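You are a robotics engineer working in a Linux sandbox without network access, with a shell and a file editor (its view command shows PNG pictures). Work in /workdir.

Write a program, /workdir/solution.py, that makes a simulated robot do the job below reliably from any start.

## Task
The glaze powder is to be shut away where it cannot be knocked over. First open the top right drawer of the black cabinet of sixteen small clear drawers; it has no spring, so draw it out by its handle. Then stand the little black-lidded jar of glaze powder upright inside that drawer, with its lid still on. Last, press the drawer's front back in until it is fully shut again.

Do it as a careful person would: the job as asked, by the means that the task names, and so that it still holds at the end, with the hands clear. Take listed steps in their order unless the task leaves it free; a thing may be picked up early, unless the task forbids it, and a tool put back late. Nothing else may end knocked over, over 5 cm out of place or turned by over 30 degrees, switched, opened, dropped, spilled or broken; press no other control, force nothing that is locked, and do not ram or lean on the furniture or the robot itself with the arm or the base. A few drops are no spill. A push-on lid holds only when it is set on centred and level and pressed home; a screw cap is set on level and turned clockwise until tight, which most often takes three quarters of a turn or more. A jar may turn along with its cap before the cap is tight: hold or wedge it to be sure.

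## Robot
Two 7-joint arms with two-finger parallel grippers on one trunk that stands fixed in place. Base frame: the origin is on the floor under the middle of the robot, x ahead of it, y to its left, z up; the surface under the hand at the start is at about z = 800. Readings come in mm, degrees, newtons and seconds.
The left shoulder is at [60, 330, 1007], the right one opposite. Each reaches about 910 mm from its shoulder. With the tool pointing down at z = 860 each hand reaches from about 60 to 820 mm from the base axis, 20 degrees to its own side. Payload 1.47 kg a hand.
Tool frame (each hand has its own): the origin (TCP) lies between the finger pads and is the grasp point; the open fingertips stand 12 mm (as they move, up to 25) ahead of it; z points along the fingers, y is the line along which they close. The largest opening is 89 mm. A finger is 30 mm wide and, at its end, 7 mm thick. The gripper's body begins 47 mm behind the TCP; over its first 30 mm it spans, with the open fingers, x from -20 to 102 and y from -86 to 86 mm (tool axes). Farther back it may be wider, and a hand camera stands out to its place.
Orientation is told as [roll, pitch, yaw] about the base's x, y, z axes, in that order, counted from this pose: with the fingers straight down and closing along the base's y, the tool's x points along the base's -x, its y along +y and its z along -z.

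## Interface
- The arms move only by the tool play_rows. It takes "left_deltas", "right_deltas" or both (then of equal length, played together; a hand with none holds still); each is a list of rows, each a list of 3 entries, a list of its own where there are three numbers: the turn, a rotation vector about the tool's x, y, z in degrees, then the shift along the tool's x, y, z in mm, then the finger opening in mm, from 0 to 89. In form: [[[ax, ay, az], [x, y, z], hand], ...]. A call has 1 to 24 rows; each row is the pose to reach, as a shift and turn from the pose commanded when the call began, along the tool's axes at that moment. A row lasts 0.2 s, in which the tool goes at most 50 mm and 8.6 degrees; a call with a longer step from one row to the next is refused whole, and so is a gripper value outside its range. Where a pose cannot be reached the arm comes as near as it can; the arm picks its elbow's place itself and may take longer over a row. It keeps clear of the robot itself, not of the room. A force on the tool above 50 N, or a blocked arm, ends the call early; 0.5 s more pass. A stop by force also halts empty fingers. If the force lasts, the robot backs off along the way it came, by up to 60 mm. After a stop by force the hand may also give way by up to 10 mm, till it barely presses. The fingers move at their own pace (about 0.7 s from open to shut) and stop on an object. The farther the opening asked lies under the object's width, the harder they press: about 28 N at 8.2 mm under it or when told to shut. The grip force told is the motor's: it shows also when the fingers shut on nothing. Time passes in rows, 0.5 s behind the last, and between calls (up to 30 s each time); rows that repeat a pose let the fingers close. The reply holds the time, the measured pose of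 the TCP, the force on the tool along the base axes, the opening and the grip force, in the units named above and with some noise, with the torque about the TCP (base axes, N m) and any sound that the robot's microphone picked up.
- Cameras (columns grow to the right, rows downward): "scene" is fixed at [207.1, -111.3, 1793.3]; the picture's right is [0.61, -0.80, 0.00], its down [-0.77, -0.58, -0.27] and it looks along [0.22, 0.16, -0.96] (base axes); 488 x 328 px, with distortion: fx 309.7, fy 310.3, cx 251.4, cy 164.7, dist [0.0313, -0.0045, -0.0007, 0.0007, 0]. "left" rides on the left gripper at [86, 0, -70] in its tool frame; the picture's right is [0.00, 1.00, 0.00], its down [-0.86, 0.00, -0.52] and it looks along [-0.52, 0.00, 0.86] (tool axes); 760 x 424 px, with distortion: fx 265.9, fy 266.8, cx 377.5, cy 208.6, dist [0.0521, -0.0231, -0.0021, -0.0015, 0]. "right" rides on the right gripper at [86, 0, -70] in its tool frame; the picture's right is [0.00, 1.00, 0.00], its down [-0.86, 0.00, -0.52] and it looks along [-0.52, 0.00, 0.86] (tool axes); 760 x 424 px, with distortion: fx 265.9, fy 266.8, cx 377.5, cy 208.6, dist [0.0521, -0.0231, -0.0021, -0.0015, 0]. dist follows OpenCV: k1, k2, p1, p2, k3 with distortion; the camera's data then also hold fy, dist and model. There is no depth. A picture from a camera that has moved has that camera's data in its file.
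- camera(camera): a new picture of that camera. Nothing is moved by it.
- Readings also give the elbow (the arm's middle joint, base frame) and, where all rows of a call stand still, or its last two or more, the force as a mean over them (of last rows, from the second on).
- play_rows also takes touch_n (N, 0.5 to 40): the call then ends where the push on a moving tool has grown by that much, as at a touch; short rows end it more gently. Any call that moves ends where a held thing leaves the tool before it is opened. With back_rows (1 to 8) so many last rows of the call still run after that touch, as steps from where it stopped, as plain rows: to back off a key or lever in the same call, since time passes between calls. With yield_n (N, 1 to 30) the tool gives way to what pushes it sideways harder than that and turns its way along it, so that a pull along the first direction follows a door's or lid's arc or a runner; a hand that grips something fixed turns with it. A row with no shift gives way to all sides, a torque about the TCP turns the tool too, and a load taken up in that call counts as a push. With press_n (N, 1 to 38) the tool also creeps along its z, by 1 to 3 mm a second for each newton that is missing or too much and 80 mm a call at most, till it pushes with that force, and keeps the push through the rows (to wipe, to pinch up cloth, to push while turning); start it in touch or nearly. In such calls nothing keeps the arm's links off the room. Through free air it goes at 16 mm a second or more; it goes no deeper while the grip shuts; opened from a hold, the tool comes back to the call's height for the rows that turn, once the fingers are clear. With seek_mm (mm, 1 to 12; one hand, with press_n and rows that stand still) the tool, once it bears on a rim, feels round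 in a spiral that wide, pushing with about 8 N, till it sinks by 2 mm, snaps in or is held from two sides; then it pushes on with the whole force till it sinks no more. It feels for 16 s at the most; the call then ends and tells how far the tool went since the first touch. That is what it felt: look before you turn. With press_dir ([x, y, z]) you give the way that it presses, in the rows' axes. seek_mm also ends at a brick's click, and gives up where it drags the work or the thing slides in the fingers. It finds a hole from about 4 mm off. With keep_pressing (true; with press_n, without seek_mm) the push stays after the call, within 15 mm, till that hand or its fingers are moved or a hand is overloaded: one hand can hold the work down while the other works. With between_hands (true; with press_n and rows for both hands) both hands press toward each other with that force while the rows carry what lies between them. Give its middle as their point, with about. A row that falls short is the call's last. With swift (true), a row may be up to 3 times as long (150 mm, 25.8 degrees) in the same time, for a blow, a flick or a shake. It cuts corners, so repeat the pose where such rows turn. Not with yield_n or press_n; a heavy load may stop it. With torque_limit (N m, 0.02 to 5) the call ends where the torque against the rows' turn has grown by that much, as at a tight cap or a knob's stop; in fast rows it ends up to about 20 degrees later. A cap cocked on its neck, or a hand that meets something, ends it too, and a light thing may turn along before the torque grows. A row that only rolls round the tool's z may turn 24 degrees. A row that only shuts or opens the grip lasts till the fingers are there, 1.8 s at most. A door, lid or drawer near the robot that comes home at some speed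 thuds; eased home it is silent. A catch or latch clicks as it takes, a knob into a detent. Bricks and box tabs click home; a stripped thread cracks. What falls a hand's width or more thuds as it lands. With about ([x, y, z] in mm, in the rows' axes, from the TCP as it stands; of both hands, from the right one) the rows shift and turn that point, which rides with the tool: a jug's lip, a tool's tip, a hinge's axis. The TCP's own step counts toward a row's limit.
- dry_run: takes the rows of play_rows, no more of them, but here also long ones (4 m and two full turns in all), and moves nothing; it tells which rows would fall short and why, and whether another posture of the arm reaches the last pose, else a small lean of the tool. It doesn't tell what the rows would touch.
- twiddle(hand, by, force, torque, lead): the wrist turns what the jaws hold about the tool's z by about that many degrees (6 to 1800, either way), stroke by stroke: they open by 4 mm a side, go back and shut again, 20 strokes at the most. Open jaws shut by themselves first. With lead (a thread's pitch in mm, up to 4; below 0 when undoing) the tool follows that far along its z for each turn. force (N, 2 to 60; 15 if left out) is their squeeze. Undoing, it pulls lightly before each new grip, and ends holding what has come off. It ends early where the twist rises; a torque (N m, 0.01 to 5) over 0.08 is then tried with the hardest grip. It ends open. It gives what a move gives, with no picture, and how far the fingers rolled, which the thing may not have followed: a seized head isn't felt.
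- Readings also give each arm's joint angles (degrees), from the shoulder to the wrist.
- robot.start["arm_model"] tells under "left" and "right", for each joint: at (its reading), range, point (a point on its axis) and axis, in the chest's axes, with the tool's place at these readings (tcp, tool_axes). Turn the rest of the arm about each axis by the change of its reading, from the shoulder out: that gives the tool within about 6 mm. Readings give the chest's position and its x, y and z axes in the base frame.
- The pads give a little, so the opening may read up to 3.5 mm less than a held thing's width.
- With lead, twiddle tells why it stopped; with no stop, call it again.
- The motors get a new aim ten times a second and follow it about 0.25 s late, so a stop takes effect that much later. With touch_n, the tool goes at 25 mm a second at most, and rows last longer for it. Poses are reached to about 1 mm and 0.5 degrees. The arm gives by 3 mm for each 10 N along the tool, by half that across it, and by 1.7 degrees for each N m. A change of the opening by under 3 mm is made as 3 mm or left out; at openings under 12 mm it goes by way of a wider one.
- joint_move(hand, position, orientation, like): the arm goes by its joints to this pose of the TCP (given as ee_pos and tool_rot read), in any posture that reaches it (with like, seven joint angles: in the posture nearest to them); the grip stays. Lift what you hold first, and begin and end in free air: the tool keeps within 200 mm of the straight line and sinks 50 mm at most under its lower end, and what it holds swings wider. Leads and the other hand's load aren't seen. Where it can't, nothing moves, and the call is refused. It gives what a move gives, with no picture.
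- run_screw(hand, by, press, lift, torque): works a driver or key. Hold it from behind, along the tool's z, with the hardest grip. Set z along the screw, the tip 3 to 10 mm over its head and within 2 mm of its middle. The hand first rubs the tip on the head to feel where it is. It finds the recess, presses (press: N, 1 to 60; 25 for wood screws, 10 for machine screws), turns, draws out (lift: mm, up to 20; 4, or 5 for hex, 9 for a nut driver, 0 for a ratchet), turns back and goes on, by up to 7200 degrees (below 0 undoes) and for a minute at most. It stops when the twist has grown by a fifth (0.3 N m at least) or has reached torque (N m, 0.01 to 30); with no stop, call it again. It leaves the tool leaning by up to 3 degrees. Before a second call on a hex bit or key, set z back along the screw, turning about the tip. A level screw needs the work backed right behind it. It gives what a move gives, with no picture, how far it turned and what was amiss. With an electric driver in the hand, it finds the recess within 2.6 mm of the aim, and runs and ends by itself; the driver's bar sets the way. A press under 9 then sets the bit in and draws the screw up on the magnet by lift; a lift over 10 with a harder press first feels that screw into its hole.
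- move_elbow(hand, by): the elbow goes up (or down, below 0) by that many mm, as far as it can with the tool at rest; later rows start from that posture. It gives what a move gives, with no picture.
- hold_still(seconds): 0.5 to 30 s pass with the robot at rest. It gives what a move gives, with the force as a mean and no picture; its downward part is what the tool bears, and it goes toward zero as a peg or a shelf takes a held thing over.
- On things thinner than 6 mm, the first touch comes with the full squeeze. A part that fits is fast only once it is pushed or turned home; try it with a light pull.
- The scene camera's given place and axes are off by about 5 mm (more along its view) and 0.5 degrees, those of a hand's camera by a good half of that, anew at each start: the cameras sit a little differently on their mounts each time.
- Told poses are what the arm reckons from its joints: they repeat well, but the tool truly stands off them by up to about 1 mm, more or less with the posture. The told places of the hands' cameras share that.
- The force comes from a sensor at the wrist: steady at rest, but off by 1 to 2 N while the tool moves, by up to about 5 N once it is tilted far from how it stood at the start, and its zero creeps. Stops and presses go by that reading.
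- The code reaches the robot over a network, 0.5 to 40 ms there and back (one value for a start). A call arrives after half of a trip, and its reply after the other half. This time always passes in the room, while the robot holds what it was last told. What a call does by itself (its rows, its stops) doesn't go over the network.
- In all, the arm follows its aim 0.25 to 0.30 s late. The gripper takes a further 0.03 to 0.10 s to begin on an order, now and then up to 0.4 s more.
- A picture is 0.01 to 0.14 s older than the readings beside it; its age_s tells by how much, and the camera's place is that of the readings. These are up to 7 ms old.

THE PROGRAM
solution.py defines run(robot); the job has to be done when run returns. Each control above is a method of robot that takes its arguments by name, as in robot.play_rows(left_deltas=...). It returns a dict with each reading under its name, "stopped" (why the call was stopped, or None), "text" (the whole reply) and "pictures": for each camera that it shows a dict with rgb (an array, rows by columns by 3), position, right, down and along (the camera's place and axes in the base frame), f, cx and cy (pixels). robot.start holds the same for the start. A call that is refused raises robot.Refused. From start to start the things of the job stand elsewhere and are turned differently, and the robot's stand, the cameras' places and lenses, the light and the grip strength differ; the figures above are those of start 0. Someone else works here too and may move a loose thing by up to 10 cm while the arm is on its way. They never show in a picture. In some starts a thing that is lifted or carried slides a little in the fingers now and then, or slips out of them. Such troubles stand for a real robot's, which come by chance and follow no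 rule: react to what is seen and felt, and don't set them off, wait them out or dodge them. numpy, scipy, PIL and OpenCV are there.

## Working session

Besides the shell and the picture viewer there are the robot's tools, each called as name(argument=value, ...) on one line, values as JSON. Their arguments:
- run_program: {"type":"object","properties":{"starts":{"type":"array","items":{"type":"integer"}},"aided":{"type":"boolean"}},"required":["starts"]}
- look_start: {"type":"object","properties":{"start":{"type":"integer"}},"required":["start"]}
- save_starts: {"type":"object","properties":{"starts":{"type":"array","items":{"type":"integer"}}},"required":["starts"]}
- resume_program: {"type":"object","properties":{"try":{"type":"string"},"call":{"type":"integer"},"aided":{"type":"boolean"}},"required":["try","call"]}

Start 0 reads:
time: 0.0
left_ee_pos: [301.2, 109.6, 1284.4]
left_tool_rot: [0.0, 0.0, 0.0]
left_force: [0.0, 0.0, 0.0]
left_moment: [0.0, 0.0, 0.0]
left_width: 88.8
left_grasp_force: 0.2
left_joint angles: [38.4, -13.5, 2.9, 76.0, 0.8, 117.5, -138.4]
left_elbow: [45.0, 339.0, 1303.9]
right_ee_pos: [336.7, -200.6, 1259.2]
right_tool_rot: [0.0, 0.0, -0.1]
right_force: [0.0, 0.0, 0.0]
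right_moment: [0.0, 0.0, 0.0]
right_width: 88.8
right_grasp_force: 0.1
right_joint angles: [70.4, -25.2, -27.2, 87.0, -12.4, 115.1, -139.8]
right_elbow: [54.8, -416.0, 1292.0]
chest position: [0.2, -0.0, 1007.0]
chest axes: [[1.0, -0.0002, 0.0], [0.0002, 1.0, 0.0], [0.0, 0.0, 1.0]]
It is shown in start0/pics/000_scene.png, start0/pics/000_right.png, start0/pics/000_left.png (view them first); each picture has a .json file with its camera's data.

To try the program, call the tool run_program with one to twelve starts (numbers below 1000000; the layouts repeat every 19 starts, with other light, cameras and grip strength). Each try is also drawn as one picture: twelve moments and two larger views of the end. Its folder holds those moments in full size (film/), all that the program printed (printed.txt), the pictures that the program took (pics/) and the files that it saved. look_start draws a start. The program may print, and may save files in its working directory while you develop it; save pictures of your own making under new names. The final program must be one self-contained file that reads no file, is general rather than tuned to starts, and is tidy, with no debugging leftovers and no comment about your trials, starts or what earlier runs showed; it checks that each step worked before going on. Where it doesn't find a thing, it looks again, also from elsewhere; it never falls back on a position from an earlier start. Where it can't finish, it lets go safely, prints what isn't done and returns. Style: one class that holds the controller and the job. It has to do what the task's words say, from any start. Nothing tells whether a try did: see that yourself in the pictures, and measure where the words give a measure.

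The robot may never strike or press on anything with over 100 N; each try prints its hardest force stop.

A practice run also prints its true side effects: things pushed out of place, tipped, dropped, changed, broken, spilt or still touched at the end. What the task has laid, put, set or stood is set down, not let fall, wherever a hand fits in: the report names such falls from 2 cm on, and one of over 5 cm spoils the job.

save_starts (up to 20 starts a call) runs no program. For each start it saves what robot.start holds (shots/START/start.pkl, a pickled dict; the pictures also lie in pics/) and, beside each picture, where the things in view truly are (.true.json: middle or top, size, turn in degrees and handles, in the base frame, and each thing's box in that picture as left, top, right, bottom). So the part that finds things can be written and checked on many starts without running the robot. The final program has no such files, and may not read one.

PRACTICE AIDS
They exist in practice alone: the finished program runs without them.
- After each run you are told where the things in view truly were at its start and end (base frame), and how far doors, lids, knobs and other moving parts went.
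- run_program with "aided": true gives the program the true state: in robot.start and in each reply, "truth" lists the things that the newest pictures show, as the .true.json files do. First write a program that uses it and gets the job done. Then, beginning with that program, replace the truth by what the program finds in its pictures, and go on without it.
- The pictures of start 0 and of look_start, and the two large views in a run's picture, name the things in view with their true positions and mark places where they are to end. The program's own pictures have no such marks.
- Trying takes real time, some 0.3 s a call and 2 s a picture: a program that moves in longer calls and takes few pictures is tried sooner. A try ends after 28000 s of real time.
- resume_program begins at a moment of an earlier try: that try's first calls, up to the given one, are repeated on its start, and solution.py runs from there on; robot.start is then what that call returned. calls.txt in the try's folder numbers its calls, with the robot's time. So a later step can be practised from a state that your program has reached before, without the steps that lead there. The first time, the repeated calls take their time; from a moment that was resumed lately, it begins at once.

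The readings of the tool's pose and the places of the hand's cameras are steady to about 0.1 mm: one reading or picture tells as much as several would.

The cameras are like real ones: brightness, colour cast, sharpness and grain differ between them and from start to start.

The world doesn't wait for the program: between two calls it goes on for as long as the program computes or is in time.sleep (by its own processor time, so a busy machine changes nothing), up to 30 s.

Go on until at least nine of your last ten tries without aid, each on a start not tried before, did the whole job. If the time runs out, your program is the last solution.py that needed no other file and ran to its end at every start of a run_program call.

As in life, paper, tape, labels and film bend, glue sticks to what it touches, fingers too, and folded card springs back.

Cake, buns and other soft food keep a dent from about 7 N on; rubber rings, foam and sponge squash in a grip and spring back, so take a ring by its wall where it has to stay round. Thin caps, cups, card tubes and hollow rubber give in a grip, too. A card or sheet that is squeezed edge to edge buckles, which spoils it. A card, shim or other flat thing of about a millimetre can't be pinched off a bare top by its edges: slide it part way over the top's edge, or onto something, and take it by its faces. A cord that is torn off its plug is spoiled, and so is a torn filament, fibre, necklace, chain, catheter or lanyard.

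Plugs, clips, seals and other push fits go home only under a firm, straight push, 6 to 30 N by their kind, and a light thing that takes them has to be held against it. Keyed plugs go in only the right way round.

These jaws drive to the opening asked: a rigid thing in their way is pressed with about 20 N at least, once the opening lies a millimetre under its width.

```bash
cd /workdir; ls -laR . | head -50; cat start0/pics/*.json; nproc; python3 -c "import cv2, scipy, numpy; print(cv2.__version__, scipy.__version__, numpy.__version__)"
```

```text
.:
total 16
drwxr-xr-x  4 agent agent 4096 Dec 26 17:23 .
drwxr-xr-x 22 root  root  4096 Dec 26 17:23 ..
drwxr-xr-x  2 agent agent 4096 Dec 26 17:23 pics
drwxr-xr-x  3 agent agent 4096 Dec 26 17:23 start0

./pics:
total 8
drwxr-xr-x 2 agent agent 4096 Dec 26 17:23 .
drwxr-xr-x 4 agent agent 4096 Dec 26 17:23 ..

./start0:
total 12
drwxr-xr-x 3 agent agent 4096 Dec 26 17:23 .
drwxr-xr-x 4 agent agent 4096 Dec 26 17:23 ..
drwxr-xr-x 2 agent agent 4096 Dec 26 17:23 pics

./start0/pics:
total 1036
drwxr-xr-x 2 agent agent   4096 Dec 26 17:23 .
drwxr-xr-x 3 agent agent   4096 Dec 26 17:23 ..
-rw-r--r-- 1 agent agent    274 Jan  1  1970 000_left.json
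-rw-r--r-- 1 agent agent 385148 Jan  1  1970 000_left.png
-rw-r--r-- 1 agent agent    276 Jan  1  1970 000_right.json
-rw-r--r-- 1 agent agent 417597 Jan  1  1970 000_right.png
-rw-r--r-- 1 agent agent    275 Jan  1  1970 000_scene.json
-rw-r--r-- 1 agent agent 232668 Jan  1  1970 000_scene.png
{"position": [215.6, 109.3, 1354.3], "right": [-0.0006, 1.0, -0.0013], "down": [0.8563, 0.0012, 0.5165], "along": [0.5165, -0.0007, -0.8563], "f": 265.9, "cx": 377.5, "cy": 208.6, "fy": 266.8, "dist": [0.0521, -0.0231, -0.0021, -0.0015, 0], "model": "radial", "age_s": 0.02}{"position": [251.2, -200.8, 1329.4], "right": [0.0012, 1.0, -0.0017], "down": [0.8561, -0.0001, 0.5169], "along": [0.5169, -0.0021, -0.8561], "f": 265.9, "cx": 377.5, "cy": 208.6, "fy": 266.8, "dist": [0.0521, -0.0231, -0.0021, -0.0015, 0], "model": "radial", "age_s": 0.028}{"position": [207.1, -111.3, 1793.3], "right": [0.6055, -0.7958, 0.0], "down": [-0.7661, -0.5829, -0.2709], "along": [0.2156, 0.1641, -0.9626], "f": 309.7, "cx": 251.4, "cy": 164.7, "fy": 310.3, "dist": [0.0313, -0.0045, -0.0007, 0.0007, 0], "model": "radial", "age_s": 0.08}2
4.12.0 1.16.1 2.3.5
```

View /workdir/start0/pics/000_scene.png

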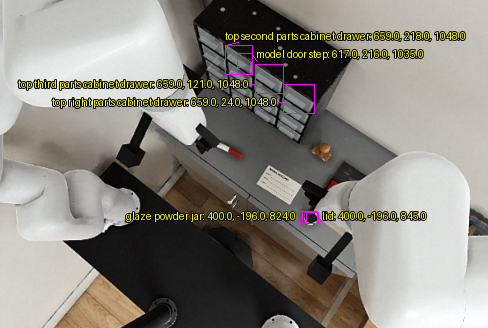

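View /workdir/start0/pics/000_right.png

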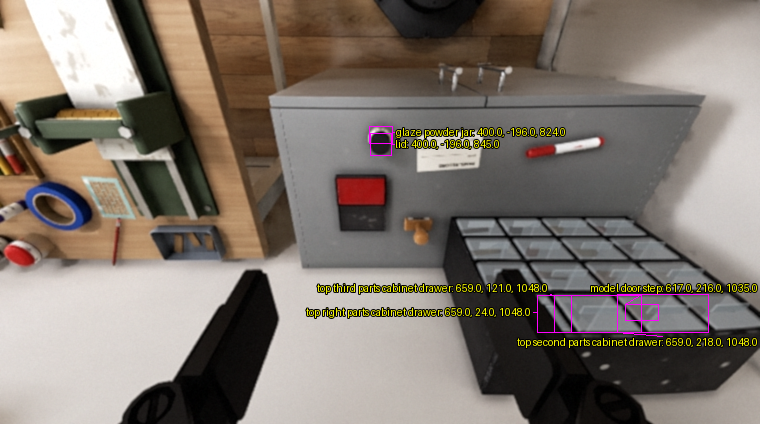

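View /workdir/start0/pics/000_left.png

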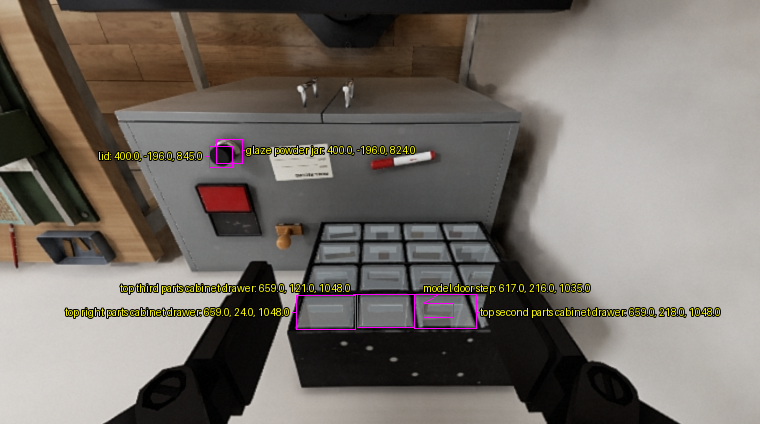

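save_starts(starts=[0,1,2,3,4,5,6,7,8,9,10,11,12,13,14,15,16,17,18])

```text
shots/0: start.pkl, pics/000_scene.true.json, pics/000_right.true.json, pics/000_left.true.json
shots/1: start.pkl, pics/000_scene.true.json, pics/000_right.true.json, pics/000_left.true.json
shots/2: start.pkl, pics/000_scene.true.json, pics/000_right.true.json, pics/000_left.true.json
shots/3: start.pkl, pics/000_scene.true.json, pics/000_right.true.json, pics/000_left.true.json
shots/4: start.pkl, pics/000_scene.true.json, pics/000_right.true.json, pics/000_left.true.json
shots/5: start.pkl, pics/000_scene.true.json, pics/000_right.true.json, pics/000_left.true.json
shots/6: start.pkl, pics/000_scene.true.json, pics/000_right.true.json, pics/000_left.true.json
shots/7: start.pkl, pics/000_scene.true.json, pics/000_right.true.json, pics/000_left.true.json
shots/8: start.pkl, pics/000_scene.true.json, pics/000_right.true.json, pics/000_left.true.json
shots/9: start.pkl, pics/000_scene.true.json, pics/000_right.true.json, pics/000_left.true.json
shots/10: start.pkl, pics/000_scene.true.json, pics/000_right.true.json, pics/000_left.true.json
shots/11: start.pkl, pics/000_scene.true.json, pics/000_right.true.json, pics/000_left.true.json
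shots/12: start.pkl, pics/000_scene.true.json, pics/000_right.true.json, pics/000_left.true.json
shots/13: start.pkl, pics/000_scene.true.json, pics/000_right.true.json, pics/000_left.true.json
shots/14: start.pkl, pics/000_scene.true.json, pics/000_right.true.json, pics/000_left.true.json
shots/15: start.pkl, pics/000_scene.true.json, pics/000_right.true.json, pics/000_left.true.json
shots/16: start.pkl, pics/000_scene.true.json, pics/000_right.true.json, pics/000_left.true.json
shots/17: start.pkl, pics/000_scene.true.json, pics/000_right.true.json, pics/000_left.true.json
shots/18: start.pkl, pics/000_scene.true.json, pics/000_right.true.json, pics/000_left.true.json
```

```bash
cd /workdir; ls shots/0 shots/0/pics; cat shots/0/pics/000_left.true.json; echo; cat shots/0/pics/000_scene.true.json; echo; python3 -c "
import pickle
d=pickle.load(open('shots/0/start.pkl','rb'))
for k,v in d.items():
    if k=='pictures':
        for c,p in v.items(): print(c,{a:(b if a!='rgb' else b.shape) for a,b in p.items()})
    else: print(k,repr(v))
"
```

```text
shots/0:
pics
start.pkl

shots/0/pics:
000_left.json
000_left.png
000_left.true.json
000_right.json
000_right.png
000_right.true.json
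000_scene.json
000_scene.png
000_scene.true.json
{"time_s": 0.0, "things": [{"name": "top right parts cabinet drawer", "centre": [659.0, 24.0, 1048.0], "handles": [[576.0, 24.0, 1063.0]], "moves": "slides", "axis": [-1.0, 0.0, 0.0], "now": 0.0, "shut_open": [0.0, 125.0], "box": [296, 295, 355, 329]}, {"name": "glaze powder jar", "centre": [400.0, -196.0, 824.0], "size": [44.0, 44.0, 48.0], "yaw": -90.0, "tilt": 0, "foot_top_z": [800.0, 848.0], "box": [216, 139, 242, 163]}, {"name": "lid", "centre": [400.0, -196.0, 845.0], "size": [37.0, 37.0, 13.0], "yaw": -90.0, "tilt": 0, "foot_top_z": [838.0, 851.0], "box": [209, 146, 232, 167]}, {"name": "model door step", "centre": [617.0, 216.0, 1035.0], "size": [50.0, 22.0, 9.0], "yaw": -99.0, "tilt": 0, "foot_top_z": [1031.0, 1040.0], "box": [423, 303, 453, 317]}, {"name": "top third parts cabinet drawer", "centre": [659.0, 121.0, 1048.0], "handles": [[576.0, 121.0, 1063.0]], "moves": "slides", "axis": [-1.0, 0.0, 0.0], "now": 0.0, "shut_open": [0.0, 125.0], "box": [357, 294, 414, 327]}, {"name": "top second parts cabinet drawer", "centre": [659.0, 218.0, 1048.0], "handles": [[576.0, 218.0, 1063.0]], "moves": "slides", "axis": [-1.0, 0.0, 0.0], "now": 0.0, "shut_open": [0.0, 125.0], "box": [414, 294, 476, 328]}]}
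{"time_s": 0.0, "things": [{"name": "top right parts cabinet drawer", "centre": [659.0, 24.0, 1048.0], "handles": [[576.0, 24.0, 1063.0]], "moves": "slides", "axis": [-1.0, 0.0, 0.0], "now": 0.0, "shut_open": [0.0, 125.0], "box": [283, 84, 314, 113]}, {"name": "glaze powder jar", "centre": [400.0, -196.0, 824.0], "size": [44.0, 44.0, 48.0], "yaw": -90.0, "tilt": 0, "foot_top_z": [800.0, 848.0], "box": [302, 211, 317, 225]}, {"name": "lid", "centre": [400.0, -196.0, 845.0], "size": [37.0, 37.0, 13.0], "yaw": -90.0, "tilt": 0, "foot_top_z": [838.0, 851.0], "box": [306, 212, 318, 223]}, {"name": "model door step", "centre": [617.0, 216.0, 1035.0], "size": [50.0, 22.0, 9.0], "yaw": -99.0, "tilt": 0, "foot_top_z": [1031.0, 1040.0], "box": [237, 53, 252, 67]}, {"name": "top third parts cabinet drawer", "centre": [659.0, 121.0, 1048.0], "handles": [[576.0, 121.0, 1063.0]], "moves": "slides", "axis": [-1.0, 0.0, 0.0], "now": 0.0, "shut_open": [0.0, 125.0], "box": [255, 64, 283, 93]}, {"name": "top second parts cabinet drawer", "centre": [659.0, 218.0, 1048.0], "handles": [[576.0, 218.0, 1063.0]], "moves": "slides", "axis": [-1.0, 0.0, 0.0], "now": 0.0, "shut_open": [0.0, 125.0], "box": [225, 45, 252, 74]}]}
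stopped None
text 'time: 0.0\nleft_ee_pos: [301.2, 109.6, 1284.4]\nleft_tool_rot: [0.0, 0.0, 0.0]\nleft_force: [0.0, 0.0, 0.0]\nleft_moment: [0.0, 0.0, 0.0]\nleft_width: 88.8\nleft_grasp_force: 0.2\nleft_joint angles: [38.4, -13.5, 2.9, 76.0, 0.8, 117.5, -138.4]\nleft_elbow: [45.0, 339.0, 1303.9]\nright_ee_pos: [336.7, -200.6, 1259.2]\nright_tool_rot: [0.0, 0.0, -0.1]\nright_force: [0.0, 0.0, 0.0]\nright_moment: [0.0, 0.0, 0.0]\nright_width: 88.8\nright_grasp_force: 0.1\nright_joint angles: [70.4, -25.2, -27.2, 87.0, -12.4, 115.1, -139.8]\nright_elbow: [54.8, -416.0, 1292.0]\nchest position: [0.2, -0.0, 1007.0]\nchest axes: [[1.0, -0.0002, 0.0], [0.0002, 1.0, 0.0], [0.0, 0.0, 1.0]]'
time 0.0
left_ee_pos [301.2, 109.6, 1284.4]
left_tool_rot [0.0, 0.0, 0.0]
left_force [0.0, 0.0, 0.0]
left_moment [0.0, 0.0, 0.0]
left_width 88.8
left_grasp_force 0.2
left_joint angles [38.4, -13.5, 2.9, 76.0, 0.8, 117.5, -138.4]
left_elbow [45.0, 339.0, 1303.9]
right_ee_pos [336.7, -200.6, 1259.2]
right_tool_rot [0.0, 0.0, -0.1]
right_force [0.0, 0.0, 0.0]
right_moment [0.0, 0.0, 0.0]
right_width 88.8
right_grasp_force 0.1
right_joint angles [70.4, -25.2, -27.2, 87.0, -12.4, 115.1, -139.8]
right_elbow [54.8, -416.0, 1292.0]
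chest position [0.2, -0.0, 1007.0]
chest axes [[1.0, -0.0002, 0.0], [0.0002, 1.0, 0.0], [0.0, 0.0, 1.0]]
scene {'position': array([ 207.1, -111.3, 1793.3]), 'right': array([ 0.6055, -0.7958,  0.    ]), 'down': array([-0.7661, -0.5829, -0.2709]), 'along': array([ 0.2156,  0.1641, -0.9626]), 'f': 309.7, 'cx': 251.4, 'cy': 164.7, 'fy': 310.3, 'dist': array([ 0.0313, -0.0045, -0.0007,  0.0007,  0.    ]), 'model': 'radial', 'age_s': 0.08, 'rgb': (328, 488, 3)}
right {'position': array([ 251.2, -200.8, 1329.4]), 'right': array([ 0.0012,  1.    , -0.0017]), 'down': array([ 8.561e-01, -1.000e-04,  5.169e-01]), 'along': array([ 0.5169, -0.0021, -0.8561]), 'f': 265.9, 'cx': 377.5, 'cy': 208.6, 'fy': 266.8, 'dist': array([ 0.0521, -0.0231, -0.0021, -0.0015,  0.    ]), 'model': 'radial', 'age_s': 0.028, 'rgb': (424, 760, 3)}
left {'position': array([ 215.6,  109.3, 1354.3]), 'right': array([-6.0e-04,  1.0e+00, -1.3e-03]), 'down': array([0.8563, 0.0012, 0.5165]), 'along': array([ 5.165e-01, -7.000e-04, -8.563e-01]), 'f': 265.9, 'cx': 377.5, 'cy': 208.6, 'fy': 266.8, 'dist': array([ 0.0521, -0.0231, -0.0021, -0.0015,  0.    ]), 'model': 'radial', 'age_s': 0.02, 'rgb': (424, 760, 3)}
arm_model {'left': {'at': [38.4, -13.52, 2.91, 75.99, 0.76, 117.52, -138.39], 'range': [[-175.0, 175.0], [-116.0, 118.0], [-175.0, 175.0], [-3.0, 181.0], [-175.0, 175.0], [-95.0, 178.0], [-175.0, 175.0]], 'point': [[60.0, 330.0, 0.0], [60.0, 330.0, 0.0], [6.3, 372.5, 284.9], [44.6, 338.8, 297.1], [244.4, 160.1, 524.1], [244.4, 160.1, 524.1], [301.2, 109.7, 427.1]], 'axis': [[0.0, 0.0, -1.0], [0.6212, 0.7836, 0.0], [0.1832, -0.1452, -0.9723], [0.6591, 0.7519, 0.0119], [-0.6633, 0.5888, -0.4619], [0.6638, 0.7479, 0.0], [0.0001, -0.0001, 1.0]], 'slides': [False, False, False, False, False, False, False], 'tcp':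 [301.2, 109.7, 277.3], 'tool_axes': [[-1.0, -0.0003, 0.0001], [-0.0003, 1.0, 0.0001], [-0.0001, 0.0001, -1.0]]}, 'right': {'at': [70.43, -25.16, -27.25, 87.01, -12.44, 115.13, -139.84], 'range': [[-175.0, 175.0], [-116.0, 118.0], [-175.0, 175.0], [-3.0, 181.0], [-175.0, 175.0], [-95.0, 178.0], [-175.0, 175.0]], 'point': [[60.0, -330.0, 0.0], [60.0, -330.0, 0.0], [18.3, -447.4, 265.2], [55.1, -415.6, 285.0], [278.4, -249.3, 499.0], [278.4, -249.3, 499.0], [336.6, -200.4, 402.0]], 'axis': [[0.0, 0.0, 1.0], [-0.9423, 0.3349, 0.0], [-0.1424, -0.4007, 0.9051], [-0.6989, 0.6882, 0.1947], [0.6925, 0.5832, 0.4247], [-0.644, 0.765, -0.0004], [0.0003, -0.0003, -1.0]], 'slides': [False, False, False, False, False, False, False], 'tcp': [336.6, -200.5, 252.2], 'tool_axes': [[-1.0, 0.0012, -0.0003], [0.0012, 1.0, -0.0003], [0.0003, -0.0003, -1.0]]}}
```

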